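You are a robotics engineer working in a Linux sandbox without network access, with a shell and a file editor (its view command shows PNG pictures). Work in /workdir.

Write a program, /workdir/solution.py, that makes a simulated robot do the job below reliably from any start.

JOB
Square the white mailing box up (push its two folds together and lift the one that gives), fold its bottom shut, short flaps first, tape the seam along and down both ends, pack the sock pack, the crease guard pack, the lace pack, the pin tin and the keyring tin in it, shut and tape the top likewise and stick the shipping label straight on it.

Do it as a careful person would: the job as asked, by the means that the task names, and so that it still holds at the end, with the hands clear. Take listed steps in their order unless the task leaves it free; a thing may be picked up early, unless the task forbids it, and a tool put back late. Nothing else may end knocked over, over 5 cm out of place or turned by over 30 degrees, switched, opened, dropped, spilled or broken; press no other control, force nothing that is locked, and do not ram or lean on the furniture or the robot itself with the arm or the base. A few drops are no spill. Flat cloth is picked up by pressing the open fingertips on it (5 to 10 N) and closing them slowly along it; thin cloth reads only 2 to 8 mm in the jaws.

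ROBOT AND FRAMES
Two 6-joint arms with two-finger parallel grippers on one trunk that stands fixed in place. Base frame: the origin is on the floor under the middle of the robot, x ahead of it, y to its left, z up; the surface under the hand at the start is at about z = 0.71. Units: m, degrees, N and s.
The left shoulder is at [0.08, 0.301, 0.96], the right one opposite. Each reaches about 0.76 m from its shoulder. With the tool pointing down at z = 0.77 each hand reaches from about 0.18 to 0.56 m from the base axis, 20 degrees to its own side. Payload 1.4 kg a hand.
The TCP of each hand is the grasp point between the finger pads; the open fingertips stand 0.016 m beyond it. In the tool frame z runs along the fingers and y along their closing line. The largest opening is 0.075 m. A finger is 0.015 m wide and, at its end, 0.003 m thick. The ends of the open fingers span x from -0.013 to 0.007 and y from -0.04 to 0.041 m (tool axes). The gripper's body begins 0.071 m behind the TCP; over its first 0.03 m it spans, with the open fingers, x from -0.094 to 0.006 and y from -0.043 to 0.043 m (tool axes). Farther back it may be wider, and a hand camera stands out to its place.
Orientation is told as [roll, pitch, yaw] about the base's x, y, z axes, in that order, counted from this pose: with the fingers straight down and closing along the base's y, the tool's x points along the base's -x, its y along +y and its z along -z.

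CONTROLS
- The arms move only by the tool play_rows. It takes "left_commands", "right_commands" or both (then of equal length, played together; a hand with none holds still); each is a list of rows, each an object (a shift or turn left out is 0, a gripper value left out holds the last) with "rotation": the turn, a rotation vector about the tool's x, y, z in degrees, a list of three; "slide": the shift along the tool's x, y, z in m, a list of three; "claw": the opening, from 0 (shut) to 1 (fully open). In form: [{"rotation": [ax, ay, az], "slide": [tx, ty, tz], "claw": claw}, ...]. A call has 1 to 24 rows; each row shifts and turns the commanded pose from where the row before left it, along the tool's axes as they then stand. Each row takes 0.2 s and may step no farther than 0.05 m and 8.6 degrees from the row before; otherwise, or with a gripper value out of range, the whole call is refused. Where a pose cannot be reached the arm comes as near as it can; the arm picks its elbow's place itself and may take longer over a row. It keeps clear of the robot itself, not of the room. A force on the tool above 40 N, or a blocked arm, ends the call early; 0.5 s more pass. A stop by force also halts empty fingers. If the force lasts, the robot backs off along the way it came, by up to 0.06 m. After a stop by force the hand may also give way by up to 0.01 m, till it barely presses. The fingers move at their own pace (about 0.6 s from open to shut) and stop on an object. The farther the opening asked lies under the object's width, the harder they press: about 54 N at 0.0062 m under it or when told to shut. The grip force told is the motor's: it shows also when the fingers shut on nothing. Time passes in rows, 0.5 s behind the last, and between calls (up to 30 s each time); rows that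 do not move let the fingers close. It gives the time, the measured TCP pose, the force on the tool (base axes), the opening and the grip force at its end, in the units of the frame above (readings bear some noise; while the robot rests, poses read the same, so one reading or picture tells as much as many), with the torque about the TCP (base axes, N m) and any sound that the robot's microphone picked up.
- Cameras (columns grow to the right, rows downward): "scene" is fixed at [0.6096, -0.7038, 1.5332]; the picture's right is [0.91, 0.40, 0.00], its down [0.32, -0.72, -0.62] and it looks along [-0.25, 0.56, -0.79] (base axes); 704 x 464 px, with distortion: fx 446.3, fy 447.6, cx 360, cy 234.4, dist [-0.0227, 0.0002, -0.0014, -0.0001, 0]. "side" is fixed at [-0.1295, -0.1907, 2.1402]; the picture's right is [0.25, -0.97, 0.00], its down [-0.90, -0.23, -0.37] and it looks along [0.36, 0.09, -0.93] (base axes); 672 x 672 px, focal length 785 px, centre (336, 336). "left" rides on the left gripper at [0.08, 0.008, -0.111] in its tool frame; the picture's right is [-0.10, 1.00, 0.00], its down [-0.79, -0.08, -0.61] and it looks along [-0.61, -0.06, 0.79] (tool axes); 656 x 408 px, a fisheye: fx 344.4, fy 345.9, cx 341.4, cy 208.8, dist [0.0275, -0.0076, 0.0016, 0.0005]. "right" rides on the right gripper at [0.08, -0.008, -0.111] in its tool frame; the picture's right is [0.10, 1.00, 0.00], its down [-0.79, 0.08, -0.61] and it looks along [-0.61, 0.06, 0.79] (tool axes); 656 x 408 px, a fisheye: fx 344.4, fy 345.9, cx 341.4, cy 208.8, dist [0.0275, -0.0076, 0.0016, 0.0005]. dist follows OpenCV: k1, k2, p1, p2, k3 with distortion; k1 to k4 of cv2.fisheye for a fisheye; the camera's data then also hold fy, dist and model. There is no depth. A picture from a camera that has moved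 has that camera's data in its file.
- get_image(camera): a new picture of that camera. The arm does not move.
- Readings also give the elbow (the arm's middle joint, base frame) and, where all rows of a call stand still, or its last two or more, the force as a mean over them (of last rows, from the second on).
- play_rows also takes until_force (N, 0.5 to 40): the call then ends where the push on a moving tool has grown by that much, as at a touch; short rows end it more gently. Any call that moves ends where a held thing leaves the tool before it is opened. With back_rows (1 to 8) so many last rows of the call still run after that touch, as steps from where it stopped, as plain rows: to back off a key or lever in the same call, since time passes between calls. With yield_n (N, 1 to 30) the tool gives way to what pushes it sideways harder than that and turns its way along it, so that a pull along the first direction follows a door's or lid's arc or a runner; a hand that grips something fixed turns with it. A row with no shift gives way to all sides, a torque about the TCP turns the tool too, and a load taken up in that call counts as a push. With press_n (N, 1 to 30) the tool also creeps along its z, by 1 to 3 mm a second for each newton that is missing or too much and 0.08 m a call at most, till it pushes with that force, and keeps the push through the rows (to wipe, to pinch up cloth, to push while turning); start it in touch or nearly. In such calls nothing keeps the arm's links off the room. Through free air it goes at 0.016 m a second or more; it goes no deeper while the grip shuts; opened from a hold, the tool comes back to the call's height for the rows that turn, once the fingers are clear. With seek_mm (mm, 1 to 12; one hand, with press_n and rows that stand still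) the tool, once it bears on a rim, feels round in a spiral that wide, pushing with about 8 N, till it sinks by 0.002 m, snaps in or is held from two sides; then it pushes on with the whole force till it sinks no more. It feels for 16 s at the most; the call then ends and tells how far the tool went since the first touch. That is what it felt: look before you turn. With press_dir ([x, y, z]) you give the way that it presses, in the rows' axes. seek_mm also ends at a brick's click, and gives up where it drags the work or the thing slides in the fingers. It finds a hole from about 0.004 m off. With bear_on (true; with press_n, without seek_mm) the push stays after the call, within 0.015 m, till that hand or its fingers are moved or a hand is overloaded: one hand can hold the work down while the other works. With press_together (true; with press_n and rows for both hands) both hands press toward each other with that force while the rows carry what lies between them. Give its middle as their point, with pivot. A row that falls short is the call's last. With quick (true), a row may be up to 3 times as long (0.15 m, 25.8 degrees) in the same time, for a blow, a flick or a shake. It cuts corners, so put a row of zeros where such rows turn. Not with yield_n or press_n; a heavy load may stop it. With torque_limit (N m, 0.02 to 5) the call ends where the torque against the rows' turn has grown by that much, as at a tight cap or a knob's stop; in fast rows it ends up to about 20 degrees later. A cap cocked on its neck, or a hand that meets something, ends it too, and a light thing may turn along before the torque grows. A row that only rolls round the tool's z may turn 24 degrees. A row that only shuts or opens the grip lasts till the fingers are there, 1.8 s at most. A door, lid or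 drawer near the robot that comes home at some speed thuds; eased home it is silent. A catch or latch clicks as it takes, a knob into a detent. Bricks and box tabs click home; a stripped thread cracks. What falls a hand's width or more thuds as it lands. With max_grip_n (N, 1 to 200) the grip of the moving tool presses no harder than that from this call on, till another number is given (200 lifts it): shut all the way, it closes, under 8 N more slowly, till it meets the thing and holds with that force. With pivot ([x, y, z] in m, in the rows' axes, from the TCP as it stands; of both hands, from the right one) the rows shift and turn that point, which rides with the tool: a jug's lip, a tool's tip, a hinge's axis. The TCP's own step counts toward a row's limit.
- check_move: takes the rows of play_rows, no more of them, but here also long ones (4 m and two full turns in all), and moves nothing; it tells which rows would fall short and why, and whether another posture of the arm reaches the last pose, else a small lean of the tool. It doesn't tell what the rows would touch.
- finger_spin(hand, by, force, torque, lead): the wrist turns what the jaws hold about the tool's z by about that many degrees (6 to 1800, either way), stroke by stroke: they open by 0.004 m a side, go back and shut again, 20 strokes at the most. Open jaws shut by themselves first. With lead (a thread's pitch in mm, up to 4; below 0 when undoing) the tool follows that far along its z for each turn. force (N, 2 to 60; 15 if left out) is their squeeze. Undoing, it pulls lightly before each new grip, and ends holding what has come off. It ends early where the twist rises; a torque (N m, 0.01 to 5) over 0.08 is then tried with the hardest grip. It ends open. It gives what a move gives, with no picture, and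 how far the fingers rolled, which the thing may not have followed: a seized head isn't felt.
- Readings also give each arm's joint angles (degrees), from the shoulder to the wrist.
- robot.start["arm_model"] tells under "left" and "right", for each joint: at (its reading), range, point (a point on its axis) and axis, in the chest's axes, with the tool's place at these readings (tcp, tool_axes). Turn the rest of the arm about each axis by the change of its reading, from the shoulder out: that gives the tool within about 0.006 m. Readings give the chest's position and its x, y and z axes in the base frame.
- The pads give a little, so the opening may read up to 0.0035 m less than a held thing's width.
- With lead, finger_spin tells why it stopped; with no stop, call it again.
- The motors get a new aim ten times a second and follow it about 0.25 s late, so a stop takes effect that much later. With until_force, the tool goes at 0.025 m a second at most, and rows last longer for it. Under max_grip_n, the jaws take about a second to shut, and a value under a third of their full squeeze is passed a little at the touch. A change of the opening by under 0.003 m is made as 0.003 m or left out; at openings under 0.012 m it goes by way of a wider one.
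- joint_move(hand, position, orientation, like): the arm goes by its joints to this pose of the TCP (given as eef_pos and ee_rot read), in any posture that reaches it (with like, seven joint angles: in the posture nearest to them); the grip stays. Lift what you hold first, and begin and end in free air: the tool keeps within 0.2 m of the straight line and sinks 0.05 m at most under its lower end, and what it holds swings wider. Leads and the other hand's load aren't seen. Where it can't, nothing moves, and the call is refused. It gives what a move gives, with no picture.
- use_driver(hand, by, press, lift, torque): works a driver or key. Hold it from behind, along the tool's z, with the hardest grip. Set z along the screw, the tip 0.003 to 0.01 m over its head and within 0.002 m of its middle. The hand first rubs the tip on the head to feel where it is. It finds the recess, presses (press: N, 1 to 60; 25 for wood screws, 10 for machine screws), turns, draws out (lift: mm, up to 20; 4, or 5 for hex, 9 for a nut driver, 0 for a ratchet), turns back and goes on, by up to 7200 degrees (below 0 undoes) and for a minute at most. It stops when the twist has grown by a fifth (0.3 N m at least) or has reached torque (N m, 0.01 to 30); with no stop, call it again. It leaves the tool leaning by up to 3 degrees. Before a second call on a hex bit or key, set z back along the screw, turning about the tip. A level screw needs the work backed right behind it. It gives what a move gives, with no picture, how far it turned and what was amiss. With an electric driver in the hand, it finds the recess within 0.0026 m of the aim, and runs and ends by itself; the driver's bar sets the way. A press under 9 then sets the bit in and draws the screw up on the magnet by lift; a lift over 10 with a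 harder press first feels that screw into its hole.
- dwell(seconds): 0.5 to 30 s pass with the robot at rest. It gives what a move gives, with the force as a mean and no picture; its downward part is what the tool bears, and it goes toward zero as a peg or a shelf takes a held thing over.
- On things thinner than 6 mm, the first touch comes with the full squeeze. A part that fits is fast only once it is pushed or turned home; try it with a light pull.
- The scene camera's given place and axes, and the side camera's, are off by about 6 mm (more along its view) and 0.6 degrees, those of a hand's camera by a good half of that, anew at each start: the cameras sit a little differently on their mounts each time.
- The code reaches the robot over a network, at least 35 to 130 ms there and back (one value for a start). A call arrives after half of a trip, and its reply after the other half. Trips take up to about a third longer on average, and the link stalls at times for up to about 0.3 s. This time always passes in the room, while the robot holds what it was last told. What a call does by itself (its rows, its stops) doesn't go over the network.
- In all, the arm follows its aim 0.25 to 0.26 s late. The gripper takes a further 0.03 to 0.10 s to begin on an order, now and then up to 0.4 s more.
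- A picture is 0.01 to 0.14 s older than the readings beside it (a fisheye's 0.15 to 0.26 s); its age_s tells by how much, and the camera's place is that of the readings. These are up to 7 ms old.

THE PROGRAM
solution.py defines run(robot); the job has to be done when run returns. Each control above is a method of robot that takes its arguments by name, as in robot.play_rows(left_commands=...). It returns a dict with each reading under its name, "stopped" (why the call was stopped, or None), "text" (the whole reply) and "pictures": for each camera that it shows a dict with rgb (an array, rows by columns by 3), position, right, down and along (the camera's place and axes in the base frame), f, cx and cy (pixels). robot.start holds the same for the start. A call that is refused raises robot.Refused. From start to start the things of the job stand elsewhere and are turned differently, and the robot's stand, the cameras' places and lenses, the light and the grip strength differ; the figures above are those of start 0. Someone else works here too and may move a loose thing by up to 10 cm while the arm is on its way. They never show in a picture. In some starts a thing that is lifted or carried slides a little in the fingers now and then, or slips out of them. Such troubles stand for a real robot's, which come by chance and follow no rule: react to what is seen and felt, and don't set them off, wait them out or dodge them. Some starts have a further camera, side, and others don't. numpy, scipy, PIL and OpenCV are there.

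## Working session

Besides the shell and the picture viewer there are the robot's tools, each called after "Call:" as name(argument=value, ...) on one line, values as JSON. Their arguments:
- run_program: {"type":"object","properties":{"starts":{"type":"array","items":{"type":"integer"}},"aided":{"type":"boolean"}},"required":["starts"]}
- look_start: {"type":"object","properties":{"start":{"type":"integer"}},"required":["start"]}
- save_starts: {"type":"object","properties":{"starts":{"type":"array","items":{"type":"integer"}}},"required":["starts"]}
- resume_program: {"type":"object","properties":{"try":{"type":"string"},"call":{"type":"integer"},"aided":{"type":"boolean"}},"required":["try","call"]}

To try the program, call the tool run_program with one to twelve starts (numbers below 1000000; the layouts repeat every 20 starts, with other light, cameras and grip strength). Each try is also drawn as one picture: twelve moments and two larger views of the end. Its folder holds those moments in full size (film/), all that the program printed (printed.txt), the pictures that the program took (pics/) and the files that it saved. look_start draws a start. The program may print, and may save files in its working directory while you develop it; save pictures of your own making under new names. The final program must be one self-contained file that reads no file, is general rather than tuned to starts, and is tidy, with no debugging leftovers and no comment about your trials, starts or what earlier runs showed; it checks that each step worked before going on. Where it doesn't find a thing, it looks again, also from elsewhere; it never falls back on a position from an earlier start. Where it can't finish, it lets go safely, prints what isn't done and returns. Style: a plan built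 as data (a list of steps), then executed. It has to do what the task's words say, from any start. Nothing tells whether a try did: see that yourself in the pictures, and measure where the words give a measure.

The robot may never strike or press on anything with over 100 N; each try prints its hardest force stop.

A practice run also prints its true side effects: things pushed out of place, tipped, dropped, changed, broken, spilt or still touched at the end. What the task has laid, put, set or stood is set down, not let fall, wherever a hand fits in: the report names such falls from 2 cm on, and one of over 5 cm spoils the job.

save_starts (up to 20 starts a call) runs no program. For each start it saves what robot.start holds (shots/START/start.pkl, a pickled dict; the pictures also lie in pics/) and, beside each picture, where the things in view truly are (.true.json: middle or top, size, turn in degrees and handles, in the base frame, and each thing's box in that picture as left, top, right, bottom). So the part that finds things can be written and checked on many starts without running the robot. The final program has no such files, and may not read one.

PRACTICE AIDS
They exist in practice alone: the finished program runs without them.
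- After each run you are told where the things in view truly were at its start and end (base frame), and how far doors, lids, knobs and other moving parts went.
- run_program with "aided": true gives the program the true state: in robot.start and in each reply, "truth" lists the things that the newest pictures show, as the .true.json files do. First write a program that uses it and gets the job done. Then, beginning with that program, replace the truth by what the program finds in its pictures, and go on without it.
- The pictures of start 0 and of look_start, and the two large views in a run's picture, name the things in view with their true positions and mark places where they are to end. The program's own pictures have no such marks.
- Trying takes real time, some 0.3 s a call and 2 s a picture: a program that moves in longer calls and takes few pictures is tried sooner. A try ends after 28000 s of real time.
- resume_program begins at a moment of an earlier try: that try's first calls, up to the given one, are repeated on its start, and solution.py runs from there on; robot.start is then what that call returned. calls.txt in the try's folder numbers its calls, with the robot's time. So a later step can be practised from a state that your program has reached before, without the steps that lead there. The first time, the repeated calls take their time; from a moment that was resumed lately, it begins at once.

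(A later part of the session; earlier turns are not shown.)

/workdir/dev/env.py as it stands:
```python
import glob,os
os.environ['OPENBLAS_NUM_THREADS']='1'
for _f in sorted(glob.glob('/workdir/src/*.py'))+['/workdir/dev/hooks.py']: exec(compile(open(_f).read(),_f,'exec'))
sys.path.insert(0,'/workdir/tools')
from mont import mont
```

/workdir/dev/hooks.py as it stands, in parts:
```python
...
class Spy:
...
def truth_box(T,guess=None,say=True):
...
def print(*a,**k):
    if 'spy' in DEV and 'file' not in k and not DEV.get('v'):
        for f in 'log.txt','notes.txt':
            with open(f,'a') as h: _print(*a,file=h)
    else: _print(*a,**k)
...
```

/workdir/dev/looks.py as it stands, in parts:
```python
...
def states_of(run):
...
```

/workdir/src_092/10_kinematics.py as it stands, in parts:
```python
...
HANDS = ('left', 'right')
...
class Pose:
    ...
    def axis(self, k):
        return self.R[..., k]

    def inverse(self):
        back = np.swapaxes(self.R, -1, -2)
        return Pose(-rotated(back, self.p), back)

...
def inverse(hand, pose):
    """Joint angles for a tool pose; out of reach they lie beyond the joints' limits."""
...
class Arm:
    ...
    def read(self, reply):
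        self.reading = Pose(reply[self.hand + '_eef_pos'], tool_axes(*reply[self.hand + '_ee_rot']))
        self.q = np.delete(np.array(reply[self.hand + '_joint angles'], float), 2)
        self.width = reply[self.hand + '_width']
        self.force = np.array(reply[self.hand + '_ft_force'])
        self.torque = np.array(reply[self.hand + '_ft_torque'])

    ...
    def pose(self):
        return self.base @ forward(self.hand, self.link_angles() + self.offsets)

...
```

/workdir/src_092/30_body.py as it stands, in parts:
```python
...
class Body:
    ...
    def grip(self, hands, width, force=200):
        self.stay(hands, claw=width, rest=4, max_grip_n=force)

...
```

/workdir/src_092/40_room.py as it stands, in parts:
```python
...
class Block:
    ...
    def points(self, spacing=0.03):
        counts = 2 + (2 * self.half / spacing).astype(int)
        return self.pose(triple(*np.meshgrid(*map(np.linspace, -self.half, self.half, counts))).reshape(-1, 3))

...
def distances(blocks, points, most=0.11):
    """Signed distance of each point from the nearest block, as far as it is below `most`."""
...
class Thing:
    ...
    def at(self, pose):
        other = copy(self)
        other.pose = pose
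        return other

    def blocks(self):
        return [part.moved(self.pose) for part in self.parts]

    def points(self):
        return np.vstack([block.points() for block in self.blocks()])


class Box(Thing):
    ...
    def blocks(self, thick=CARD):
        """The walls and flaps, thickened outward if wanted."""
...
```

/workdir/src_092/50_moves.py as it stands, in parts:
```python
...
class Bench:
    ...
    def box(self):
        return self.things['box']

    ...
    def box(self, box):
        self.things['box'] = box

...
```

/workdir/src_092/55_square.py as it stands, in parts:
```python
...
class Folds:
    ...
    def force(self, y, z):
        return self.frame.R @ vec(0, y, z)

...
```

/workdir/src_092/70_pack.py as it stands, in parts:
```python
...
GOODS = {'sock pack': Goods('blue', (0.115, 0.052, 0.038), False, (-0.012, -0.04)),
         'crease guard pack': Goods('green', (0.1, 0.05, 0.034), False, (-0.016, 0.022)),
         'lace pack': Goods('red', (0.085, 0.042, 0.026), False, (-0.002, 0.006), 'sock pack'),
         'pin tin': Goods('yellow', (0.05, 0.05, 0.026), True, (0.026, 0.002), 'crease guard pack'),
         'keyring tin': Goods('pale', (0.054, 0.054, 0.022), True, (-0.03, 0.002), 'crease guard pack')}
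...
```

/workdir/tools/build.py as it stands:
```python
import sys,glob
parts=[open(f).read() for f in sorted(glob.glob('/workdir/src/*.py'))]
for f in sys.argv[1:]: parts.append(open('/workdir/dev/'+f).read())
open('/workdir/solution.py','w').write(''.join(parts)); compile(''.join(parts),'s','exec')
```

```bash
cd /workdir; cat src/30_body.py src/50_moves.py
```

```text
# ---------------------------------------------------------------- moving and looking

def straight(start, end, step=0.03, swing=6.0, least=1):
    """Poses along a straight line, without the first."""
    distance, angle = start.gap(end)
    count = int(np.ceil(max(distance / step, angle / swing, least, 1)))
    return [start.toward(end, i / count) for i in range(1, count + 1)]


def stretched(path, count):
    """A path of joint angles spread over `count` rows, without its first point."""
    path = np.array(path)
    at = np.linspace(0, len(path) - 1, count + 1)[1:]
    return np.column_stack([np.interp(at, np.arange(len(path)), column) for column in path.T])


def for_hand(value, hand):
    return value[hand] if isinstance(value, dict) else value


class Body:
    """Both arms and all cameras. Poses given to it are true poses; it allows for friction and load."""

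    def __init__(self, robot):
        self.robot = robot
        self.arms = {hand: Arm(hand, robot.start) for hand in HANDS}
        self.lenses = {hand: self.view(hand, robot.start) for hand in HANDS}
        self.interrupted = None
        self.heard = ''

    def call(self, control, **arguments):
        reply = getattr(self.robot, control)(**arguments)
        for arm in self.arms.values():
            arm.read(reply)
        self.heard = str(reply.get('heard'))
        return reply

    def pose(self, hand):
        return self.arms[hand].pose

    def goal(self, hand):
        return self.arms[hand].target

    def commands(self, hand, states):
        """Motor poses that bring the arm through states, a row each. The slow wrist joints are led."""
        arm, out = self.arms[hand], []
        pace = np.gradient(np.vstack([arm.goal, states[:, :6]]), axis=0)[1:]
        pace[-1] = 0
        for q, push, lead in zip(states[:, :6], states[:, 6:], np.clip(pace * JOINT_LAG, -4, 4)):
            arm.slide = np.clip(arm.slide + (q - arm.goal) / 0.3, -1, 1)
            arm.goal, arm.push = q, push
            motors = q + lead + DEAD_BAND * arm.slide - arm.load(q, push) / STIFFNESS + arm.trim
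            out.append(forward(hand, np.clip(motors, JOINT_LOW, JOINT_HIGH)))
        return out

    def play(self, goals, claw=None, rest=0, **options):
        """Run states, a row each, on one or both arms. False if the robot cut the move short."""
        count = max(len(path) for path in goals.values())
        goals = {hand: stretched([self.arms[hand].state, *path], count) for hand, path in goals.items()}
        parts = np.array_split(np.arange(count), int(np.ceil((count + rest) / 22)))
        for part in parts:
            rows = self.rows({hand: path[part] for hand, path in goals.items()})
            for hand in rows:
                rows[hand] += [{} for _ in range(rest if part is parts[-1] else 0)]
                if claw is not None:
                    rows[hand][0]['claw'] = float(np.clip(for_hand(claw, hand) / 0.075, 0, 1))
            if not self.send(rows, **options):
                return False
        return True

    def rows(self, goals):
        aims = {hand: [self.arms[hand].aim] + self.commands(hand, path) for hand, path in goals.items()}
        rows = {hand: [] for hand in goals}
        for steps in zip(*(zip(a, a[1:]) for a in aims.values())):
            gaps = [start.gap(end) for start, end in steps]
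            parts = max(1, *(int(np.ceil(max(distance / 0.048, angle / 8.4))) for distance, angle in gaps))
            for hand, (start, end) in zip(aims, steps):
                between = [start.toward(end, k / parts) for k in range(parts)] + [end]
                for before, after in zip(between, between[1:]):
                    change = before.inverse() @ after
                    rows[hand].append({'slide': change.p.tolist(), 'rotation': turn_vector(change.R).tolist()})
                self.arms[hand].aim = end
        return rows

    def send(self, rows, **options):
        for first in range(0, max(map(len, rows.values())), 24):
            reply = self.call('play_rows', **{h + '_commands': r[first:first + 24] for h, r in rows.items()}, **options)
            short = [f'{key}: {value}' for key, value in reply.items() if 'out of reach' in key or 'short' in key]
            if reply['stopped'] or short:
                self.interrupted = reply['stopped'] or short[0]
                self.take_up()
                return False
        return True

    def must(self, finished):
        if not finished:
            raise Failed(f'a move was cut short ({self.interrupted})')

    def take_up(self):
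        """A stop changes the commanded poses of both arms. Make them known again, so that the arms stay where they are."""
        reply = self.call('dwell', seconds=0.5)
        for hand, arm in self.arms.items():
            arm.goal, arm.push, arm.trim, arm.slide = arm.q, np.zeros(3), np.zeros(6), np.zeros(6)
            arm.aim, = self.commands(hand, arm.state[None])
            angles = Rotation.from_matrix(arm.aim.R @ tool_axes(0, 0, 0)).as_euler('xyz', degrees=True)
            with suppress(self.robot.Refused):
                self.call('joint_move', hand=hand, position=arm.aim.p.tolist(), orientation=angles.tolist(), like=list(reply[hand + '_joint angles']))

    def states(self, hand, poses, push=(0, 0, 0)):
        """The arm's states for poses and for one force, or a force for each pose."""
        poses = list(poses)
        states = np.array([self.arms[hand].solve(*pair) for pair in zip(poses, np.broadcast_to(push, (len(poses), 3)))])
        if joint_margin(states[:, :6]).min() < -1.5:
            raise Failed(f'the {hand} hand cannot reach where it has to go')
        return states

    def follow(self, paths, push={}, **options):
        """Run tool poses, a row each."""
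        return self.play({hand: self.states(hand, poses, push.get(hand, 0 * Z)) for hand, poses in paths.items()}, **options)

    def move(self, targets, push={}, step=0.03, swing=6.0, **options):
        """Straight lines to the targets, on which the pushes change evenly to the given ones."""
        change = max(np.linalg.norm(push.get(hand, 0 * Z) - self.arms[hand].push) for hand in targets)
        paths = {hand: straight(self.goal(hand), pose, step, swing, change / 3) for hand, pose in targets.items()}
        ramps = {hand: stretched([self.arms[hand].push, push.get(hand, 0 * Z)], len(path)) for hand, path in paths.items()}
        return self.follow(paths, ramps, **options)

    def swing(self, targets, **options):
        """To the targets with every joint turning evenly."""
        paths = {}
        for hand, pose in targets.items():
            start, end = self.arms[hand].state, self.states(hand, [pose])[0]
            paths[hand] = stretched([start, end], max(1, int(np.ceil(np.max(np.abs(end - start)[:6] / JOINT_PACE)))))
        return self.play(paths, **options)

    def withdraw(self, shifts, **options):
        """Ease off what the hands push, then move them away."""
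        self.move({hand: self.goal(hand) for hand in shifts})
        return self.move({hand: self.goal(hand).shifted(shift) for hand, shift in shifts.items()}, step=0.01, **options)

    def stay(self, hands, **options):
        return self.play({hand: [self.arms[hand].state] for hand in hands}, **options)

    def settle(self, hands, within=0.0015, tries=4):
        """Correct the commands until the joints stand at their goals. True if they do."""
        self.stay(hands, rest=1)
        for _ in range(tries):
            off = []
            for hand in hands:
                arm = self.arms[hand]
                distance, angle = forward(hand, arm.goal).gap(arm.reading)
                if distance > within or angle > 400 * within:
                    miss = arm.goal - arm.q
                    fix = np.abs(miss) > 0.15
                    arm.trim = np.clip(arm.trim + np.where(miss * arm.slide > 0, 0.85, 0.2) * miss * fix, -MOST_TRIM, MOST_TRIM)
                    arm.slide = np.where(fix, np.sign(miss), arm.slide)
                    off.append(hand)
            if not off:
                return True
            self.stay(off, rest=2)
        return False

    def insist(self, targets):
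        """Shift the goals until hands that drag something along have come to their targets."""
        for _ in range(3):
            errors = {hand: (pose(TIP) - self.pose(hand)(TIP)) * (1, 1, 0) for hand, pose in targets.items()}
            note('insist', *(error * 1000 for error in errors.values()), verbose=1) #DEV
            if max(map(np.linalg.norm, errors.values())) > 0.0035:
                self.move({hand: self.goal(hand).shifted(np.clip(0.8 * error, -0.015, 0.015)) for hand, error in errors.items()},
                          {hand: self.arms[hand].push for hand in targets}, step=0.005, rest=2)

    def grip(self, hands, width, force=200):
        self.stay(hands, claw=width, rest=4, max_grip_n=force)

    def view(self, name, reply):
        view = View(name, reply['pictures'][name])
        if name in HANDS:
            arm = self.arms[name]
            view.mask_gripper(arm.mount or arm.reading.inverse() @ view.pose, arm.width)
            view.pose = arm.pose @ arm.mount if arm.mount else view.pose
        return view

    def look(self, name):
        return self.view(name, self.robot.get_image(camera=name))


def placed(hand, x, y, z, roll=0.0, pitch=0.0, yaw=0.0):
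    """A pose given for the left hand, mirrored for the right one."""
    s = SIDE[hand]
    return Pose((x, s * y, z), tool_axes(s * roll, pitch, s * yaw))


OUTER_VIEWS = [(0.30, 0.42, 0.98, 0, 0, 0), (0.38, 0.44, 0.91, 0, 10, -55), (0.30, 0.32, 0.92, -40, -15, -30),
               (0.39, 0.36, 0.90, 10, 8, 25), (0.33, 0.36, 1.08, 0, -45, -25)]
INNER_VIEWS = [(0.30, 0.10, 0.98, 0, 0, 0), (0.33, 0.05, 0.91, -5, 0, -85), (0.33, 0.24, 0.98, 35, -25, 10),
               (0.35, 0.10, 0.90, 5, 0, 35), (0.30, 0.12, 0.95, -35, -10, 10)]
REST = (0.27, 0.45, 0.99, 0, -5, -15)


def survey(body):
    """Photograph the table from many postures and calibrate the arms by it. Gives the pictures."""
    shots = []
    body.swing({hand: placed(hand, *REST) for hand in HANDS}, claw=0.075)
    for inner in HANDS:
        for near, far in zip(INNER_VIEWS, OUTER_VIEWS):
            body.swing({inner: placed(inner, *near), OTHER[inner]: placed(OTHER[inner], *far)}, rest=5)
            for hand, arm in body.arms.items():
                shots.append((body.look(hand), arm.link_angles(), arm.reading))
        body.swing({hand: placed(hand, *REST) for hand in HANDS})
    calibrate(body.arms, shots)
    return [view for view, _, _ in shots]


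# ---------------------------------------------------------------- the workplace and free moves in it

GUN, FEEDER, BOARDS = 'tape gun', 'label feeder', ('prize board', 'work board')


class Load(NamedTuple):
    """A thing in a hand. The hand's grip, balls that fill the thing, and its two points are told in its own axes."""
    name: str
    grip: Pose
    width: float
    balls: np.ndarray
    weight: float = 0.0
    centre: np.ndarray = 0 * Z
    contact: np.ndarray = 0 * Z

    def fills(self, arm):
        return abs(arm.width - self.width + 0.001) < 0.006


class Bench:
    """The robot with what it knows of its workplace."""

    def __init__(self, body):
        self.body = body
        self.things = {}
        self.homes = {}
        self.loads = dict.fromkeys(HANDS)
        self.gun_hold = None
        self.labelled = False
        self.attempt = 0

    @property
    def box(self):
        return self.things['box']

    @box.setter
    def box(self, box):
        self.things['box'] = box

    def holder(self, name):
        return next((hand for hand, load in self.loads.items() if load and load.name == name), None)

    def load(self, hand, load):
        """From now on the hand carries this load, or none."""
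        arm = self.body.arms[hand]
        target, self.loads[hand] = arm.target, load
        arm.carried, arm.contact = ([(load.grip.inverse()(load.centre), -load.weight * Z)], load.grip.inverse()(load.contact)) if load else ([], TIP)
        arm.goal = arm.solve(target, arm.push)[:6]

    def obstacles(self, *without):
        return ROBOT_BLOCKS + [block for name, thing in self.things.items() if name not in without and not self.holder(name) for block in thing.blocks()]

    def balls(self, hand, q=None, width=None):
        """The arm with what it holds, where it stands unless joint angles are given."""
        arm, load = self.body.arms[hand], self.loads[hand]
        held = load and np.column_stack([load.grip.inverse()(load.balls[:, :3]), load.balls[:, 3]])
        return arm_balls(arm, arm.goal if q is None else q, arm.width if width is None else width, held)

    def idle(self, hand):
        """The arm as it would stand at rest."""
        return self.balls(hand, self.body.arms[hand].roughly(placed(hand, *REST)))

    def route(self, hand, goal, other):
        """A free path of joint angles to `goal`, straight or by way of two detours."""
        start, blocks = self.body.arms[hand].goal, self.obstacles()
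        share = np.linspace(0, 1, 31)
        tents = np.array([np.interp(share, (0, 1 / 3, 2 / 3, 1), peak) for peak in ((0, 1, 0, 0), (0, 0, 1, 0))]).T

        def paths(detours):
            return start + share[:, None] * (goal - start) + tents @ detours.reshape(-1, 2, 6)

        def room(q):
            balls = self.balls(hand, q)
            return np.minimum(balls.clear_of(blocks), balls.apart_from(other) - 0.01)

        first, last = room(np.array([start, goal])) - 0.002
        wanted = np.minimum(0.032, np.minimum(first + 0.09 * share, last + 0.09 * (1 - share)))

        def score(detours):
            q = paths(detours)
            lack = np.maximum(wanted - room(q), np.maximum(-1.5 - joint_margin(q), 0) / 100).clip(0).max(axis=1)
            return -lack - np.abs(detours).mean(axis=1) * 1e-4

        detours = np.zeros(12)
        if score(detours[None])[0] < 0:
            span = np.tile(vec(35, 40, 50, 50, 40, 40), 2)
            detours, best = search(score, -span, span, count=120)
            if best < -0.02:
                raise Failed(f'the {hand} hand finds no free way')
        path, pace = paths(detours)[0], JOINT_PACE * (0.7 if self.holder(GUN) == hand else 1)
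        effort = np.cumsum(np.r_[0, np.max(np.abs(np.diff(path, axis=0)) / pace, axis=1) + 1e-6])
        at = np.linspace(0, effort[-1], int(np.ceil(effort[-1])) + 1)[1:]
        return np.column_stack([np.interp(at, effort, column) for column in path.T] + [0 * at] * 3)

    def travel(self, targets, claw=None, rest=0):
        """Bring the hands to poses in free air, together where they stay apart. Fingers shut first and open last."""
        body = self.body
        goals = {hand: body.states(hand, [pose])[0, :6] for hand, pose in targets.items()}
        wanted = {hand: 0 if self.loads[hand] else body.arms[hand].width if claw is None else for_hand(claw, hand) for hand in targets}
        narrow = {hand: min(width, body.arms[hand].width) for hand, width in wanted.items()}
        for hand, width in narrow.items():
            body.arms[hand].width, body.arms[hand].trim = width, np.zeros(6)
        standing = {hand: self.balls(hand) for hand in HANDS}
        order = sorted(goals, key=lambda hand: -self.balls(hand, goals[hand]).apart_from(standing[OTHER[hand]]))
        paths = {}
        for hand in order:
            paths[hand] = self.route(hand, goals[hand], standing[OTHER[hand]])
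            standing[hand] = self.balls(hand, goals[hand])
        turns = [{hand: path} for hand, path in paths.items()]
        if len(paths) == 2:
            left, right = (self.balls(hand, stretched([body.arms[hand].state, *paths[hand]], 30)[:, :6]) for hand in HANDS)
            if left.apart_from(right).min() > min(0.04, standing['left'].apart_from(standing['right']) - 0.002):
                turns = [paths]
        for moves in turns:
            body.must(body.play(moves, claw=None if claw is None else narrow, rest=rest * (wanted == narrow)))
        if wanted != narrow:
            body.stay(targets, claw=wanted, rest=3)

    def retire(self, hands=HANDS):
        self.travel({hand: placed(hand, *REST) for hand in hands})

    def keep_hold(self, hand):
        """Fails if the fingers show that they no longer have the load, which is then to be sought below them."""
        load = self.loads[hand]
        if not load.fills(self.body.arms[hand]):
            self.load(hand, None)
            if load.name in self.things:
                thing, lost = self.things[load.name], self.body.pose(hand) @ load.grip.inverse()
                self.things[load.name] = thing.at(Pose((*lost.p[:2], thing.pose.p[2]), rz(heading(lost.axis(0)))))
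            raise Failed(f'the {load.name} is not in the {hand} hand')

    def back_off(self):
        """Get the hands out of whatever they touch, keeping what they carry."""
        body = self.body
        body.call('dwell', seconds=0.5)
        for hand, arm in body.arms.items():
            with suppress(Failed):
                if self.loads[hand]:
                    self.keep_hold(hand)
            body.stay([hand], claw=None if self.loads[hand] else max(arm.width + 0.012, 0.03), rest=3)
        for hand in HANDS:
            back = Z if self.loads[hand] else unit(0.3 * Z - body.goal(hand).axis(2))
            for distance in 0.05, 0.025:
                with suppress(Failed):
                    if self.balls(hand).clear_of(self.obstacles()) < 0.04:
                        body.withdraw({hand: distance * back})

    def posture(self, hand, poses, boxes, axes, freedom, width=0.0, others=None, push=0 * Z):
        """The tool axes that leave the arm most room in `poses(axes)`, which are shared out among some states of the box.

        They differ from `axes` by no more than the angles of `freedom` about the tool's y, x and z. The command for a push
        lies well beyond the true pose, and the robot wants that clear of its trunk too."""
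        arm, room = self.body.arms[hand], self.obstacles('box')
        scenes = [box.blocks() for box in boxes]
        others = self.balls(OTHER[hand]) if others is None else others

        def turned(rows):
            return axes @ ry(rows[..., 0]) @ rx(rows[..., 1]) @ rz(rows[..., 2])

        def score(rows):
            q = arm.roughly(poses(turned(rows)[:, None]))
            balls = self.balls(hand, q, width)
            rest = balls.without_tips()
            parts = np.split(rest.centres, len(scenes), axis=1)
            own = np.hstack([Balls(part, rest.radii).clear_of(scene) for part, scene in zip(parts, scenes)])
            command = q - arm.load(q, push) / STIFFNESS
            margins = (joint_margin(q) / 12, rest.clear_of(room) / 0.02, own / 0.008, balls.apart_from(others) / 0.025,
                       joint_margin(command) / 6, self.balls(hand, command, width).clear_of(ROBOT_BLOCKS) / 0.012 - 0.8)
            return np.minimum(np.min(np.broadcast_arrays(*margins), axis=(0, 2)), 1) - np.hypot(rows[:, 0], rows[:, 1]) / 100 - np.abs(rows[:, 2]) / 1000

        best, margin = search(score, -np.array(freedom), freedom, count=100)
        note('posture', hand, best.round(), margin) #DEV
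        if margin < -0.8:
            raise Failed(f'the {hand} hand finds no posture for its work')
        return turned(best)
```

```bash
cd /workdir; cat > dev/probe_box.py <<'E'
def run(robot):
    spy=Spy(robot); spy.get_image(camera='scene'); spy.get_image(camera='left'); truth_box(spy.truth)
    for h in HANDS: print(h, robot.start[h+'_eef_pos'], robot.start[h+'_ft_force'])
E
python3 tools/build.py hooks.py probe_box.py
```

```text
(no output)
```

Call:
resume_program(try="092_start212", call=100, aided=true)

```text
start 212: the program ran to its end; ended at 213 s after 2 calls; force stops 0; side effects: prize carton right is still touched; prize carton left is still touched; picture: runs/093_start212/film.png
truly, at the start (base frame, m): white mailing box middle [0.231, 0.14, 0.712], turned -80.0 degrees; sock pack middle [0.395, 0.47, 0.735], turned -90.0 degrees; white mailing box inside top [0.187, 0.133, 0.798], turned -80.0 degrees; crease guard pack middle [0.3, 0.475, 0.733], turned -90.0 degrees; lace pack middle [0.21, 0.48, 0.729], turned -90.0 degrees; pin tin middle [0.355, 0.35, 0.729], turned -90.0 degrees; keyring tin middle [0.24, 0.355, 0.727], turned -90.0 degrees; shipping label middle [0.311, -0.44, 0.791], turned -90.0 degrees; white mailing box back wall middle [0.26, -0.027, 0.722], turned to 178.0 degrees (shut 90.0, open 0.0); white mailing box back top flap middle [0.353, -0.011, 0.722], turned to 0.0 degrees (shut 90.0, open 0.0); white mailing box right top flap middle [0.355, -0.046, 0.715], turned to -0.0 degrees (shut 90.0, open 0.0); white mailing box back bottom flap middle [0.168, -0.043, 0.722], turned to 0.0 degrees (shut 90.0, open 0.0); white mailing box front top flap middle [0.324, 0.157, 0.712], turned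 to 0.0 degrees (shut 90.0, open 0.0); white mailing box left wall middle [0.225, 0.175, 0.719], turned to 2.0 degrees (shut 90.0, open 0.0); white mailing box left top flap middle [0.314, 0.19, 0.719], turned to 0.0 degrees (shut 90.0, open 0.0); white mailing box front bottom flap middle [0.139, 0.124, 0.712], turned to 0.0 degrees (shut 90.0, open 0.0)
truly, at the end (base frame, m): white mailing box middle [0.283, 0.017, 0.813], turned -95.0 degrees; sock pack middle [0.395, 0.47, 0.735], turned -90.0 degrees; white mailing box inside top [0.325, 0.014, 0.901], turned -95.0 degrees; crease guard pack middle [0.3, 0.475, 0.733], turned -90.0 degrees; lace pack middle [0.21, 0.48, 0.729], turned -90.0 degrees; pin tin middle [0.355, 0.35, 0.729], turned -90.0 degrees; keyring tin middle [0.24, 0.355, 0.727], turned -90.0 degrees; shipping label middle [0.311, -0.44, 0.791], turned -90.0 degrees; white mailing box left wall middle [0.362, 0.138, 0.865], turned to 92.9 degrees (shut 90.0, open 0.0); white mailing box right wall middle [0.343, -0.105, 0.865], turned to 92.9 degrees (shut 90.0, open 0.0); white mailing box left bottom flap middle [0.308, 0.142, 0.937], turned to -0.0 degrees (shut 90.0, open 0.0); white mailing box right bottom flap middle [0.289, -0.101, 0.937], turned to 0.0 degrees (shut 90.0, open 0.0); white mailing box left top flap middle [0.415, 0.133, 0.793], turned to 0.3 degrees (shut 90.0, open 0.0); white mailing box right top flap middle [0.396, -0.109, 0.793], turned to 0.0 degrees (shut 90.0, open 0.0); white mailing box back wall middle [0.422, 0.015, 0.917], turned to 87.1 degrees (shut 90.0, open 0.0); white mailing box back bottom flap middle [0.366, 0.02, 0.992], turned to -0.0 degrees (shut 90.0, open 0.0)
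truly, parts that move: white mailing box back wall turns from 90 (shut) to 0 (open) degrees: 178 at the start, 45 to 178 on the way, 87.1 at the end; white mailing box back top flap turns from 90 (shut) to 0 (open) degrees: 0 at the start, 0 to 0.7 on the way, 0.7 at the end; white mailing box right top flap turns from 90 (shut) to 0 (open) degrees: -0 at the start, -0.1 to -0 on the way, 0 at the end; white mailing box back bottom flap turns from 90 (shut) to 0 (open) degrees: 0 at the start, 0 to 0 on the way, -0 at the end; white mailing box front top flap turns from 90 (shut) to 0 (open) degrees: 0 at the start, 0 to 0 on the way, -0 at the end; white mailing box left wall turns from 90 (shut) to 0 (open) degrees: 2 at the start, 2 to 135 on the way, 92.9 at the end; white mailing box left top flap turns from 90 (shut) to 0 (open) degrees: 0 at the start, 0 to 0.4 on the way, 0.3 at the end; white mailing box front bottom flap turns from 90 (shut) to 0 (open) degrees: 0 at the start, -1.6 to 0.1 on the way, -1.6 at the end
   box [0.352 0.016 0.865] u [ 0.08  1.   -0.  ] w [ 0.6  -0.05 -0.8 ] yaw 85.5 corner 87.1 fit mm 0.6/10 B:-0,0,0,-0 T:0,0,0,1
left [0.3985, 0.1597, 0.9063] [-3.4, 9.2, 6.4]
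right [0.3756, -0.1191, 0.903] [-3.6, -5.5, 7.7]
```

```bash
cd /workdir; tools/sh.sh 092_start208 pack_sock | head -60; cat src/70_pack.py
```

```text
pack_sock_pack#0 c634
find #46 sock pack 0.396 -0.010 0.735 yaw 97.3 q 0.26 w 106 err -1 2 -1 0.3
pack_crease_guard_pack#0 c667
find #49 crease guard pack 0.320 -0.013 0.733 yaw -87.1 q 0.25 w 98 err -1 2 0 -0.1
pack_lace_pack#0 c698
!! 721 1422.9 'thud', 'stopped in row 4 (left hand)': 'the held thing left the tool; the commanded pose is now the measured one'} stopped in row 4 (left hand): the held thing left the tool; the comman
pack the lace pack: a move was cut short (stopped in row 4 (left hand): the held thing left the tool; the commanded pose is now the measured one)
find #52 lace pack 0.396 -0.020 0.763 yaw -88.6 q 0.40 w 123 err -2 1 -5 0.4
pack_pin_tin#0 c732
find #55 pin tin 0.323 0.014 0.763 yaw 12.5 q 0.42 w 129 err -1 2 1 0.0
pack_keyring_tin#0 c762
find #58 keyring tin 0.317 -0.043 0.761 yaw 3.1 q 0.43 w 132 err -1 0 -2 0.0
fold_short_top_flaps#0 c796
find #60 box 0.357 0.001 0.761 yaw 90.7 92,64,0,2 q 0.29 w 508 err -2 2 -1 0.1 cor -0 fl 1,0,-1,2
tuck_far_flap_over_short_ones#0 c824
find #62 box 0.357 0.001 0.763 yaw 92.4 90,86,0,28 q 0.32 w 463 err 1 1 0 0.6 cor -0 fl -1,-1,-1,0
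fold_long_top_flaps#0 c844
find #64 box 0.351 0.002 0.761 yaw 90.2 88,98,52,52 q 0.29 w 510 err -0 2 -2 0.2 cor 0 fl -3,10,-1,-1
take_tape_gun_in_left_hand#0 c876
tape_left_half_of_top_seam#0 c911
find #70 box 0.353 0.003 0.761 yaw 89.8 90,90,90,90 q 0.32 w 227 err 1 3 -2 -0.1 cor -2 fl -1,0,-0,-0
tape ??????99999999999999999999500000000000000000000000000000000000
take_tape_gun_in_right_hand#0 c954
tape_right_half_of_top_seam#0 c1017
!! 1050 2041.0 'rip, snap, rip'
!! 1051 2042.8 'snap, rip'
find #77 box 0.352 0.001 0.761 yaw 90.1 90,90,90,90 q 0.37 w 228 err -0 1 -2 0.0 cor 0 fl -1,0,-0,-0
tape 99999979999999999999999999999999999999999999999999999999??????
put_tape_gun_back#0 c1058
put the tape gun back: the left hand has missed the tape gun
put_tape_gun_back#1 c1077
tape_whole_top_seam#0 c1124
find #82 box 0.352 0.001 0.762 yaw 90.3 90,90,90,90 q 0.35 w 423 err -0 1 0 0.3 cor 0 fl -1,0,-0,-0
tape 99999999999999999999999999999999999999999999999999999999999999
take_label#0 c1129
find #83 label feeder 0.371 -0.507 0.791 yaw 3.5 q 0.41 w 173 err 1 1 0 -0.5
feeder 0
stick_label_on#0 c1146
find #86 box 0.353 0.004 0.762 yaw 90.6 90,90,90,90 q 0.32 w 437 err 1 2 -0 0.0 cor -0 fl -1,0,-0,-0
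print 0.1126
label [  2. -45.   1.] 0.5479 0
end c1184



# ---------------------------------------------------------------- packing

class Goods(NamedTuple):
    """A thing to pack, and its place on the floor of the box or on the thing under it."""
    colour: str
    size: tuple
    round: bool
    place: tuple
    under: str = None


# Two rows, as long as the hand fits in only lengthwise, and far enough right for the left flap to bend into the box.
GOODS = {'sock pack': Goods('blue', (0.115, 0.052, 0.038), False, (-0.012, -0.04)),
         'crease guard pack': Goods('green', (0.1, 0.05, 0.034), False, (-0.016, 0.022)),
         'lace pack': Goods('red', (0.085, 0.042, 0.026), False, (-0.002, 0.006), 'sock pack'),
         'pin tin': Goods('yellow', (0.05, 0.05, 0.026), True, (0.026, 0.002), 'crease guard pack'),
         'keyring tin': Goods('pale', (0.054, 0.054, 0.022), True, (-0.03, 0.002), 'crease guard pack')}
FLOOR = CARD - HEIGHT / 2
PACK_FORCE = 14


class Item(Thing):
    """One of the goods as it lies: z is up and x along its longer side."""

    def __init__(self, goods, on_its_side=False):
        self.goods, self.size, self.round = goods, np.array(goods.size)[[0, 2, 1] if on_its_side else [0, 1, 2]], goods.round
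        length, width, height = self.size
        parts = disc(width / 2, height) if goods.round else [Block(Pose(), self.size)]
        lines = [pieces(*ring(width / 2, z)) for z in (-height / 2, height / 2)] if goods.round else [parts[0].edges()]
        super().__init__(parts, lines, 0 if goods.round else 90, **{goods.colour: (ring(0.4 * width, 0) if goods.round else patch(length, width)) + height / 2 * Z})

    def guesses(self):
        """A pack may lie flat or on its side, and any of the goods on the ground or on another."""
        under = self.pose.p[2] - self.size[2] / 2
        levels = [under] + [level for level in (TABLE + 0.004, TABLE + 0.04) if abs(level - under) > 0.008]
        items = [self] if self.round else [self, Item(self.goods, self.size[1] == self.goods.size[1])]
        return [item.at(Pose((*self.pose.p[:2], level + item.size[2] / 2), self.pose.R)) for level in levels for item in items]

    def likelihood(self, blocks):
        """It neither floats nor pierces another thing."""
        gaps = distances(blocks, self.pose(np.vstack([-self.size[2] / 2 * Z, times(np.linspace(-0.4, 0.4, 25) * self.size[0], X)])))
        return 1 if gaps[0] < 0.01 and gaps[1:].min() > 0.001 else 0.4

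    def paint(self):
        halo = ring(0.5, 0) / (1 if self.round else 2 * np.abs(ring(0.5, 0)).max(axis=1, keepdims=True))
        return super().paint() + [(*self.spots, self.pose(halo * (self.size + 0.02) - self.size / 2 * Z), -1)]

    def balls(self):
        radius = self.size[1:].max() / 2
        return np.column_stack([times(np.linspace(-1, 1, 3) * (self.size[0] / 2 - radius), X), np.full(3, radius)])


def plan_packing(bench, name, spot):
    """The left hand's grasp in a thing's axes, the thing's pose once it is grasped, and the hand's poses down to a spot in the box.

    The hand reaches a far pack only at a slant; the shutting fingers then tip it on its edge. A tin may dip as it is laid."""
    item, box, arm = bench.things[name], bench.box, bench.body.arms['left']
    length, width, height = item.size
    blocks, walls = bench.obstacles(name), box.blocks(0.08)
    goods = [block for other in GOODS if other != name for block in bench.things[other].blocks()]
    beside = [block for block in goods if box.pose.inverse()(block.pose.p)[2] > spot[2]]
    rises = vec(0.215 - spot[2] + FLOOR, 0.12, 0.05, 0)

    def on_edge(angle):
        return height / 2 * cos(angle) + width / 2 * np.abs(sin(angle))

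    def plan(rows):
        spin, pitch, slant, along, flip, skew, lean, shift, aside, reach = rows.T[..., None]
        spin = spin if item.round else 180 * (np.abs(spin) > 90)
        slant = np.sign(slant) * np.maximum(np.abs(slant) - 10, 0)
        slant, dip = (0 * slant, slant) if item.round else (slant, 0 * slant)
        depth = np.minimum(0.022 + 0.02 * np.abs(sin(slant)), height - 0.003 - 0.01 * np.abs(sin(pitch)) - 0.012 * np.abs(sin(slant)))
        grasp = Pose(R=rz(spin)) @ tip_at(triple(along * (length - width), 0, height / 2 - depth), tool_axes(0, pitch))
        held = item.pose @ Pose(triple(0, 0, on_edge(slant) - height / 2), rx(slant))
        axes = rx(-lean) @ rz(skew + 180 * (flip > 0)) @ ry(dip) @ rz(-spin)
        laid = box.pose @ Pose(spot + triple(shift, aside, on_edge(np.hypot(lean, dip)) + rises), axes) @ grasp
        outward = cross(unit((box.pose.p - shoulder('left')) * (1, 1, 0)), Z)
        tilts = turn(times(reach * vec(1, 0.3, 0, 0), outward).reshape(-1, 3)).reshape(laid.R.shape[:1] + (4, 3, 3))
        return grasp, held, Pose(laid.p, tilts @ laid.R)

    def score(rows):
        grasp, held, laid = plan(rows)
        taking, laying = arm.roughly((held @ grasp).shifted(times(vec(0.07, 0), Z))), arm.roughly(laid)
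        hand, inside = bench.balls('left', taking, opening(item)), bench.balls('left', laying, width + 0.004)
        thing = Balls((laid[:, 3:] @ grasp.inverse())(item.balls()[:, :3])[:, None], np.full(3, width / 2))
        margins = [joint_margin(taking) / 10, hand.without_tips().clear_of(blocks) / 0.012, hand.clear_of(goods) / 0.008,
                   hand.clear_of(ROBOT_BLOCKS) / 0.012 - 0.9,
                   joint_margin(laying) / 10, inside.without_tips().clear_of(walls) / 0.009, inside.clear_of(ROBOT_BLOCKS) / 0.012 - 0.9,
                   inside.clear_of(goods) / 0.006 + 0.5, thing.clear_of(beside) / 0.006]
        cost = np.abs(rows) @ vec(0, 0.008, 0.015, 0.3, 0, 0.02, 0.008 if spot[2] == FLOOR else 0.02, 25, 25, 0.003)
        return np.minimum(np.concatenate(margins, axis=1).min(axis=1), 1.2) - cost

    high = vec(180, 25, 38, 0.3, 1, 5, 22, 0.008, 0.01, 35)
    best, margin = search(score, np.r_[-high[:-1], 0], high, count=1200, rounds=9)
    note('packing', name, (best * (1, 1, 1, 1, 1, 1, 1, 1000, 1000, 1)).round(1), margin) #DEV
    if margin < -1.5:
        raise Failed(f'no way to take the {name} and lay it in the box')
    grasp, held, laid = plan(best[None])
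    return grasp[0, 0], held[0, 0], laid[0]


def opening(item):
    return min(item.size[1] + 0.025, 0.075)


def spot_for(bench, name):
    """Where the middle of a thing's underside is to be, in the axes of the box. It follows a thing under it only as far as the hand has room."""
    goods = GOODS[name]
    if goods.under is None:
        return vec(*goods.place, FLOOR)
    under, planned, leeway = bench.things[goods.under], vec(*GOODS[goods.under].place), 0.016 / (1 + bench.attempt)
    *place, level = bench.box.pose.inverse()(under.pose.p)
    return vec(*np.clip(place, planned - leeway, planned + leeway) + goods.place, level + under.size[2] / 2)


def take_item(bench, name, grasp, held):
    body, item, taken = bench.body, bench.things[name], held @ grasp
    bench.travel({'left': taken.shifted(0.06 * Z)}, claw=opening(item))
    confirm(bench, name)
    body.move({'left': taken.shifted(0.03 * Z)})
    body.settle(['left'])
    body.move({'left': taken}, step=0.01)
    body.grip(['left'], 0, PACK_FORCE)
    bench.things[name] = item.at(held)
    bench.load('left', Load(name, grasp, item.size[1], item.balls(), contact=grasp(TIP)))
    bench.keep_hold('left')
    body.must(body.move({'left': taken.shifted(0.07 * Z)}, step=0.015))
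    bench.keep_hold('left')


def set_item_down(bench, path, lying):
    """Lower the thing in the left hand along poses, let go of it, and rise the same way."""
    body, load = bench.body, bench.loads['left']
    for pose in path[1:-1]:
        body.must(body.move({'left': pose}, step=0.018))
    body.settle(['left'])
    body.move({'left': path[-1]}, step=0.008, rest=1)
    note('laid', body.arms['left'].width, body.arms['left'].miss * 1000) #DEV
    body.grip(['left'], load.width + 0.01)
    bench.load('left', None)
    bench.things[load.name] = bench.things[load.name].at(lying)
    for pose in path[-2::-1]:
        body.move({'left': pose}, step=0.02)


def put_item_back(bench):
    load = bench.loads['left']
    lying = bench.things[load.name].pose
    path = [(lying @ load.grip).shifted(rise * Z) for rise in (0.07, 0.02, 0)]
    bench.travel({'left': path[0]})
    set_item_down(bench, path, lying)


def pack(name, bench):
    spot, box = spot_for(bench, name), bench.box
    grasp, held, laid = plan_packing(bench, name, spot)
    bench.retire(['right'])
    take_item(bench, name, grasp, held)
    bench.travel({'left': laid[0]})
    bench.body.settle(['left'], 0.003)
    confirm(bench, 'box')
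    bench.keep_hold('left')
    lying, height = laid[3] @ grasp.inverse(), bench.things[name].size[2]
    set_item_down(bench, list(laid), Pose((*lying((0, 0, -height / 2))[:2], box.pose(spot)[2] + height / 2), rz(heading(lying.axis(0)))))


def is_packed(name, bench):
    return not bench.holder(name) and np.all(np.abs(bench.box.pose.inverse()(bench.things[name].pose.p)) < vec(LENGTH, WIDTH, HEIGHT) / 2)
```

```bash
cd /workdir; for r in runs/092_*; do echo "$r: $(grep -a 'MARK' $r/log.txt | grep -v '#0' | awk '{print $3}' | tr '\n' ' ')"; grep -a -v "^ \|MARK" $r/log.txt | cut -c1-150; grep -a "BAD\|label \[" $r/log.txt | cut -c1-170 | sed 's/cor 9[0-9] top \[[^]]*\]//; s/cor 8[0-9] top \[[^]]*\]//' | head -8; done
```

```text
runs/092_start201: end 

    label [  3. -48.   1.] -0.2129 0
runs/092_start202: tape_the_right_half_of_the_bottom_seam#1 tape_the_right_half_of_the_bottom_seam#2 pack_the_pin_tin#1 end 
tape the right half of the bottom seam: the tape has not taken all the way
tape the right half of the bottom seam: a move was cut short (right hand out of reach, approached as far as the arm can: row 12 (row 12: the arm can't
pack the pin tin: the pin tin has been moved

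    confirm #49 pin tin shift 89 59/120 belief err -58 -69 0 0.0 BAD
    find #62 box 0.360 -0.003 0.762 yaw 90.2  106,88,52,54 90,90,90,90 q 0.32 w 497 err -1 -2 0 0.2 cor -0 fl 16,-1,-1,1 BAD
    confirm #67 box shift 3 56/199 belief err -1 -2 0 0.3 cor -0 fl 16,-1,-1,1 BAD
    label [  0. -47.   1.] 0.5199 0
runs/092_start204: tape_the_left_half_of_the_bottom_seam#1 pack_the_sock_pack#1 pack_the_sock_pack#2 stick_the_label_on#1 end 
tape the left half of the bottom seam: the tape has not taken all the way
pack the sock pack: the sock pack has been moved
pack the sock pack: the sock pack is not in the left hand

    find #16 box 0.365 0.011 0.846 yaw 86.9  70,94,92,90 0,0,0,0 q 0.30 w 306 err 1 6 -0 0.6 cor -2 fl -21,3,2,-0 BAD
    confirm #19 box shift 4 54/256 belief err 0 6 -1 0.7 cor -2 fl -21,3,2,-0 BAD
    confirm #43 sock pack shift 28 55/127 belief err 23 -16 0 0.7 BAD
    find #46 sock pack 0.408 0.431 0.745 yaw 92.4 q 0.29 w 126 err -6 -3 10 0.4 BAD
    confirm #47 sock pack shift 7 40/118 belief err -6 -3 10 0.4 BAD
    label [  7. -44.   1.] -0.8853 0
runs/092_start207: draw_the_flat_box_to_the_work_spot#1 square_the_box_up#1 tuck_the_far_flap_over_the_short_ones#1 fold_the_long_top_flaps#1 end 
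square the box up: the folds did not give
tuck the far flap over the short ones: the box is not where it was

    find #53 box 0.390 -0.039 0.766 yaw 86.0  90,62,2,-2 90,90,90,90 q 0.30 w 485 err -8 0 4 0.1 cor -0 fl -2,-2,1,-2 BAD
    confirm #54 box shift 5 19/409 belief err -8 0 4 0.1 cor -0 fl -2,-2,1,-2 BAD
    find #75 box 0.379 -0.041 0.768 yaw 84.3  90,90,90,90 90,90,90,90 q 0.35 w 230 err -7 1 5 0.1 cor -0 fl -1,0,-0,-0 BAD
    label [ -4. -46.   1.] -0.5043 0
runs/092_start208: tape_the_left_half_of_the_bottom_seam#1 tape_the_right_half_of_the_bottom_seam#1 put_the_tape_gun_back#1 end 
tape the left half of the bottom seam: the tape has not taken all the way
tape the right half of the bottom seam: the tape has not taken all the way
pack the lace pack: a move was cut short (stopped in row 4 (left hand): the held thing left the tool; the commanded pose is now the measured one)
put the tape gun back: the left hand has missed the tape gun

    find #16 box 0.360 0.004 0.848 yaw 87.5  72,90,90,88 0,0,0,0 q 0.29 w 339 err -2 2 1 -0.3 cor -1 fl -19,-0,-0,-2 BAD
    confirm #19 box shift 3 52/308 belief err -2 2 1 -0.2 cor -1 fl -19,-0,-0,-2 BAD
    find #20 box 0.370 0.001 0.846 yaw 92.1  102,90,90,88 0,0,0,0 q 0.35 w 546 err 0 1 -1 0.1 cor 0 fl 11,-0,-0,-2 BAD
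    confirm #25 box shift 1 72/213 belief err 0 1 -1 0.1 cor 0 fl 11,-0,-0,-2 BAD
    label [  2. -45.   1.] 0.5479 0
runs/092_start210: end 

    label [  0. -46.   1.] -1.319 0
runs/092_start212: stopped 
    find #6 box 0.413 0.071 0.785 yaw 79.2 cor 56 top [ 1.  -0.2  0. ] 0,0,0,0 0,0,0,0 q -0.05 w 519 err 109 61 -74 -9.3 cor -34 fl 0,0,-2,0 BAD
    wide #7 box 0.281 0.011 0.798 yaw 88.4  0,0,0,0 0,0,0,0 q 0.08 w 443 err -24 1 -61 -0.6 cor -4 fl 0,0,-2,0 BAD
    find #8 box 0.303 0.014 0.798 yaw 89.1  0,0,0,0 0,0,0,0 q 0.17 w 423 err -2 4 -61 0.0 cor 2 fl 0,0,-2,0 BAD
    find #9 box 0.342 0.151 0.791 yaw 50.1 cor 76 top [ 0.8 -0.6  0. ] 0,0,0,0 0,0,0,0 q 0.02 w 256 err 37 142 -68 -39.0 cor -14 fl 0,0,-2,-0 BAD
runs/092_start213: pack_the_lace_pack#1 end 
pack the lace pack: the lace pack has been moved

    confirm #38 lace pack shift 92 52/130 belief err -91 -17 0 -1.8 BAD
    label [  0. -47.   1.] -0.2738 0
runs/092_start214: take_the_tape_gun_in_the_left_hand#1 turn_the_box_top_up#1 tape_the_right_half_of_the_top_seam#1 tape_the_right_half_of_the_top_seam#2 end 
take the tape gun in the left hand: a move was cut short (stopped in row 6 (right hand): the held thing left the tool; the commanded pose is now the m
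tape the right half of the top seam: the tape has not taken all the way
tape the right half of the top seam: the tape has not taken all the way

    label [ -1. -48.   1.] 0.5008 0
runs/092_start216: tape_the_right_half_of_the_bottom_seam#1 tape_the_right_half_of_the_bottom_seam#2 tape_the_right_half_of_the_top_seam#1 tape_the_whole_top_seam#1 end 
tape the right half of the bottom seam: the tape has not taken all the way
tape the right half of the bottom seam: the tape has not taken all the way
tape the right half of the top seam: the tape has not taken all the way

    label [  3. -46.   1.] 0.3947 0
```

```bash
cd /workdir; grep -a -n "^\(69[89]\|7[0-3][0-9]\) " runs/092_start208/notes.txt | cut -c1-200; grep -a -h "packing lace" runs/092_*/notes.txt | grep -v "^ " | cut -c1-150;  cat > dev/b5.py <<'E'
exec(open('/workdir/dev/looks.py').read())
S=states_of(sys.argv[1]); h=sys.argv[2]
for n in range(int(sys.argv[3]),int(sys.argv[4])+1):
    if n not in S: continue
    b=S[n][1](); a=b.body.arms[h]; ld=b.loads[h]
    s=''
    if ld and ld.name in GOODS:
        th=b.things[ld.name].at(a.pose@ld.grip.inverse()); s='item %s in box %s clear %.0f'%(th.pose.p.round(3),(b.box.pose.inverse()(th.pose.p)*1000).round(),1000*distances(b.box.blocks(),th.points()).min())
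    print(n,'%.1f'%S[n][0],'w %.1f'%(a.width*1000),'tcp',a.pose.p.round(3),'z',a.pose.axis(2).round(2),'F',a.force.round(),s)
E
python3 dev/b5.py 092_start208 left 700 724
```

```text
378:698 locate 23 5 1 6 0 1 8 8 2 5 2 2
379:698 find #49 crease guard pack 0.320 -0.013 0.733 yaw -87.1 q 0.25 w 98 err -1 2 0 -0.1
382:698 packing lace pack [83.4  0.4 24.6 -0.   0.8 -0.5  7.6  0.   0.1  6.4] 0.6419
383:704 locate 57 56 15
384:704 confirm #50 lace pack shift 2 58/135 belief err -0 -0 0 0.1
385:720 locate 84 73
386:720 confirm #51 box shift 2 85/277 belief err 1 0 1 0.7 cor -1 fl 0,1,-1,0
389:729 viewpoint left [ -7.61  -3.79   0.05 -20.09  35.   -16.52] 2.842
390:732 locate -2 -1 -1 11 11 3 33 33 16 19 19 10
391:732 find #52 lace pack 0.396 -0.020 0.763 yaw -88.6 q 0.40 w 123 err -2 1 -5 0.4
394:732 packing pin tin [-100.6    2.2    0.    -0.     0.7    0.6   -7.6   -0.9   -9.8   16. ] 0.1746
395:738 locate 57 57
396:738 confirm #53 pin tin shift 0 57/127 belief err -1 1 0 0.0
509 packing lace pack [-11.   -0.1  17.9  -0.    0.5  -0.1  10.6  -0.1   0.1   4.1] 0.6991
608 packing lace pack [70.  -0.2 -0.1 -0.   0.4 -0.   7.8 -0.   0.8 11. ] 0.9893
711 packing lace pack [117.7  -1.8   0.1  -0.    0.6   0.1   8.6  -0.    0.6   3.8] 0.9513
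600 packing lace pack [49.8 -2.3 -0.1 -0.   0.9  0.1  8.6  0.   1.2 15.9] 0.9261
698 packing lace pack [83.4  0.4 24.6 -0.   0.8 -0.5  7.6  0.   0.1  6.4] 0.6419
553 packing lace pack [117.7  -2.1   0.    0.    0.5   0.1  10.3  -0.    1.7   3.3] 0.9207
530 packing lace pack [-75.7   0.  -21.6  -0.    0.4  -0.2   5.6  -0.1   0.1   9.5] 0.718
562 packing lace pack [-18.9  -0.1   0.    0.    0.7  -0.1   4.1  -0.    0.3   9.5] 1.003
567 packing lace pack [16.7 -0.   0.  -0.   0.2  0.   8.7  0.   0.8  5.1] 0.9891
652 packing lace pack [-168.3    0.1   -0.     0.     0.5   -0.1   10.4   -0.     1.4    0.3] 0.9477
700 1387.3 w 67.0 tcp [ 0.363 -0.046  0.937] z [ 0.36  0.05 -0.93] F [ 2. -4.  0.] 
701 1391.9 w 67.0 tcp [0.414 0.268 0.993] z [ 0.44  0.16 -0.88] F [-0. -0.  1.] 
702 1392.9 w 67.0 tcp [0.239 0.429 0.803] z [-0.26 -0.02 -0.97] F [ 3.  2. -2.] 
705 1394.8 w 67.0 tcp [0.239 0.43  0.804] z [-0.25 -0.02 -0.97] F [ 3.  2. -1.] 
706 1395.8 w 67.0 tcp [0.237 0.428 0.774] z [-0.26 -0.02 -0.97] F [-0. -0.  2.] 
707 1397.0 w 67.0 tcp [0.236 0.429 0.773] z [-0.25 -0.02 -0.97] F [-0.  0.  2.] 
708 1398.2 w 67.0 tcp [0.243 0.432 0.773] z [-0.24 -0.01 -0.97] F [-3. -1.  1.] 
709 1399.5 w 67.0 tcp [0.239 0.43  0.772] z [-0.26 -0.01 -0.97] F [0. 1. 1.] 
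710 1400.7 w 67.0 tcp [0.239 0.426 0.772] z [-0.26 -0.01 -0.97] F [-0.  1.  1.] 
711 1402.2 w 67.0 tcp [0.243 0.43  0.773] z [-0.25 -0.01 -0.97] F [-2. -1.  1.] 
712 1405.2 w 67.0 tcp [0.24  0.427 0.744] z [-0.26 -0.01 -0.97] F [0. 1. 2.] 
713 1406.8 w 45.0 tcp [0.238 0.426 0.742] z [-0.26 -0.02 -0.97] F [1. 1. 2.] item [0.236 0.429 0.733] in box [432. 116. -30.] clear 110
714 1413.2 w 0.0 tcp [0.242 0.429 0.814] z [-0.25 -0.02 -0.97] F [ 0.  0. -1.] item [0.24  0.431 0.805] in box [435. 112.  42.] clear 110
715 1416.4 w 45.0 tcp [0.417 0.225 0.967] z [ 0.22  0.05 -0.97] F [-4.  2. -2.] item [0.422 0.224 0.959] in box [224. -66. 195.] clear 89
716 1417.4 w 45.0 tcp [ 0.388 -0.001  0.957] z [ 0.21 -0.05 -0.98] F [-4.  4. -3.] item [ 0.39  -0.005  0.948] in box [ -5. -29. 185.] clear 49
717 1418.7 w 45.0 tcp [ 0.385 -0.005  0.957] z [ 0.21 -0.05 -0.98] F [-3.  4. -2.] item [ 0.387 -0.009  0.948] in box [ -9. -26. 185.] clear 51
718 1419.7 w 44.8 tcp [ 0.389 -0.01   0.958] z [ 0.21 -0.07 -0.97] F [-5.  6. -2.] item [ 0.391 -0.014  0.949] in box [-14. -30. 186.] clear 48
721 1422.9 w 44.8 tcp [ 0.389 -0.01   0.958] z [ 0.21 -0.07 -0.97] F [-5.  5. -2.] item [ 0.391 -0.014  0.949] in box [-14. -30. 186.] clear 48
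722 1424.0 w 28.6 tcp [ 0.389 -0.011  0.9  ] z [ 0.16 -0.02 -0.99] F [ 0. -1.  1.] item [ 0.39  -0.014  0.891] in box [-14. -29. 127.] clear 32
723 1424.8 w 12.8 tcp [ 0.389 -0.01   0.899] z [ 0.15 -0.02 -0.99] F [ 1. -1.  0.] item [ 0.39  -0.013  0.89 ] in box [-13. -30. 127.] clear 32
724 1425.6 w 0.0 tcp [ 0.389 -0.01   0.899] z [ 0.15 -0.02 -0.99] F [-1.  0. -1.] item [ 0.39  -0.013  0.89 ] in box [-13. -30. 127.] clear 32
```

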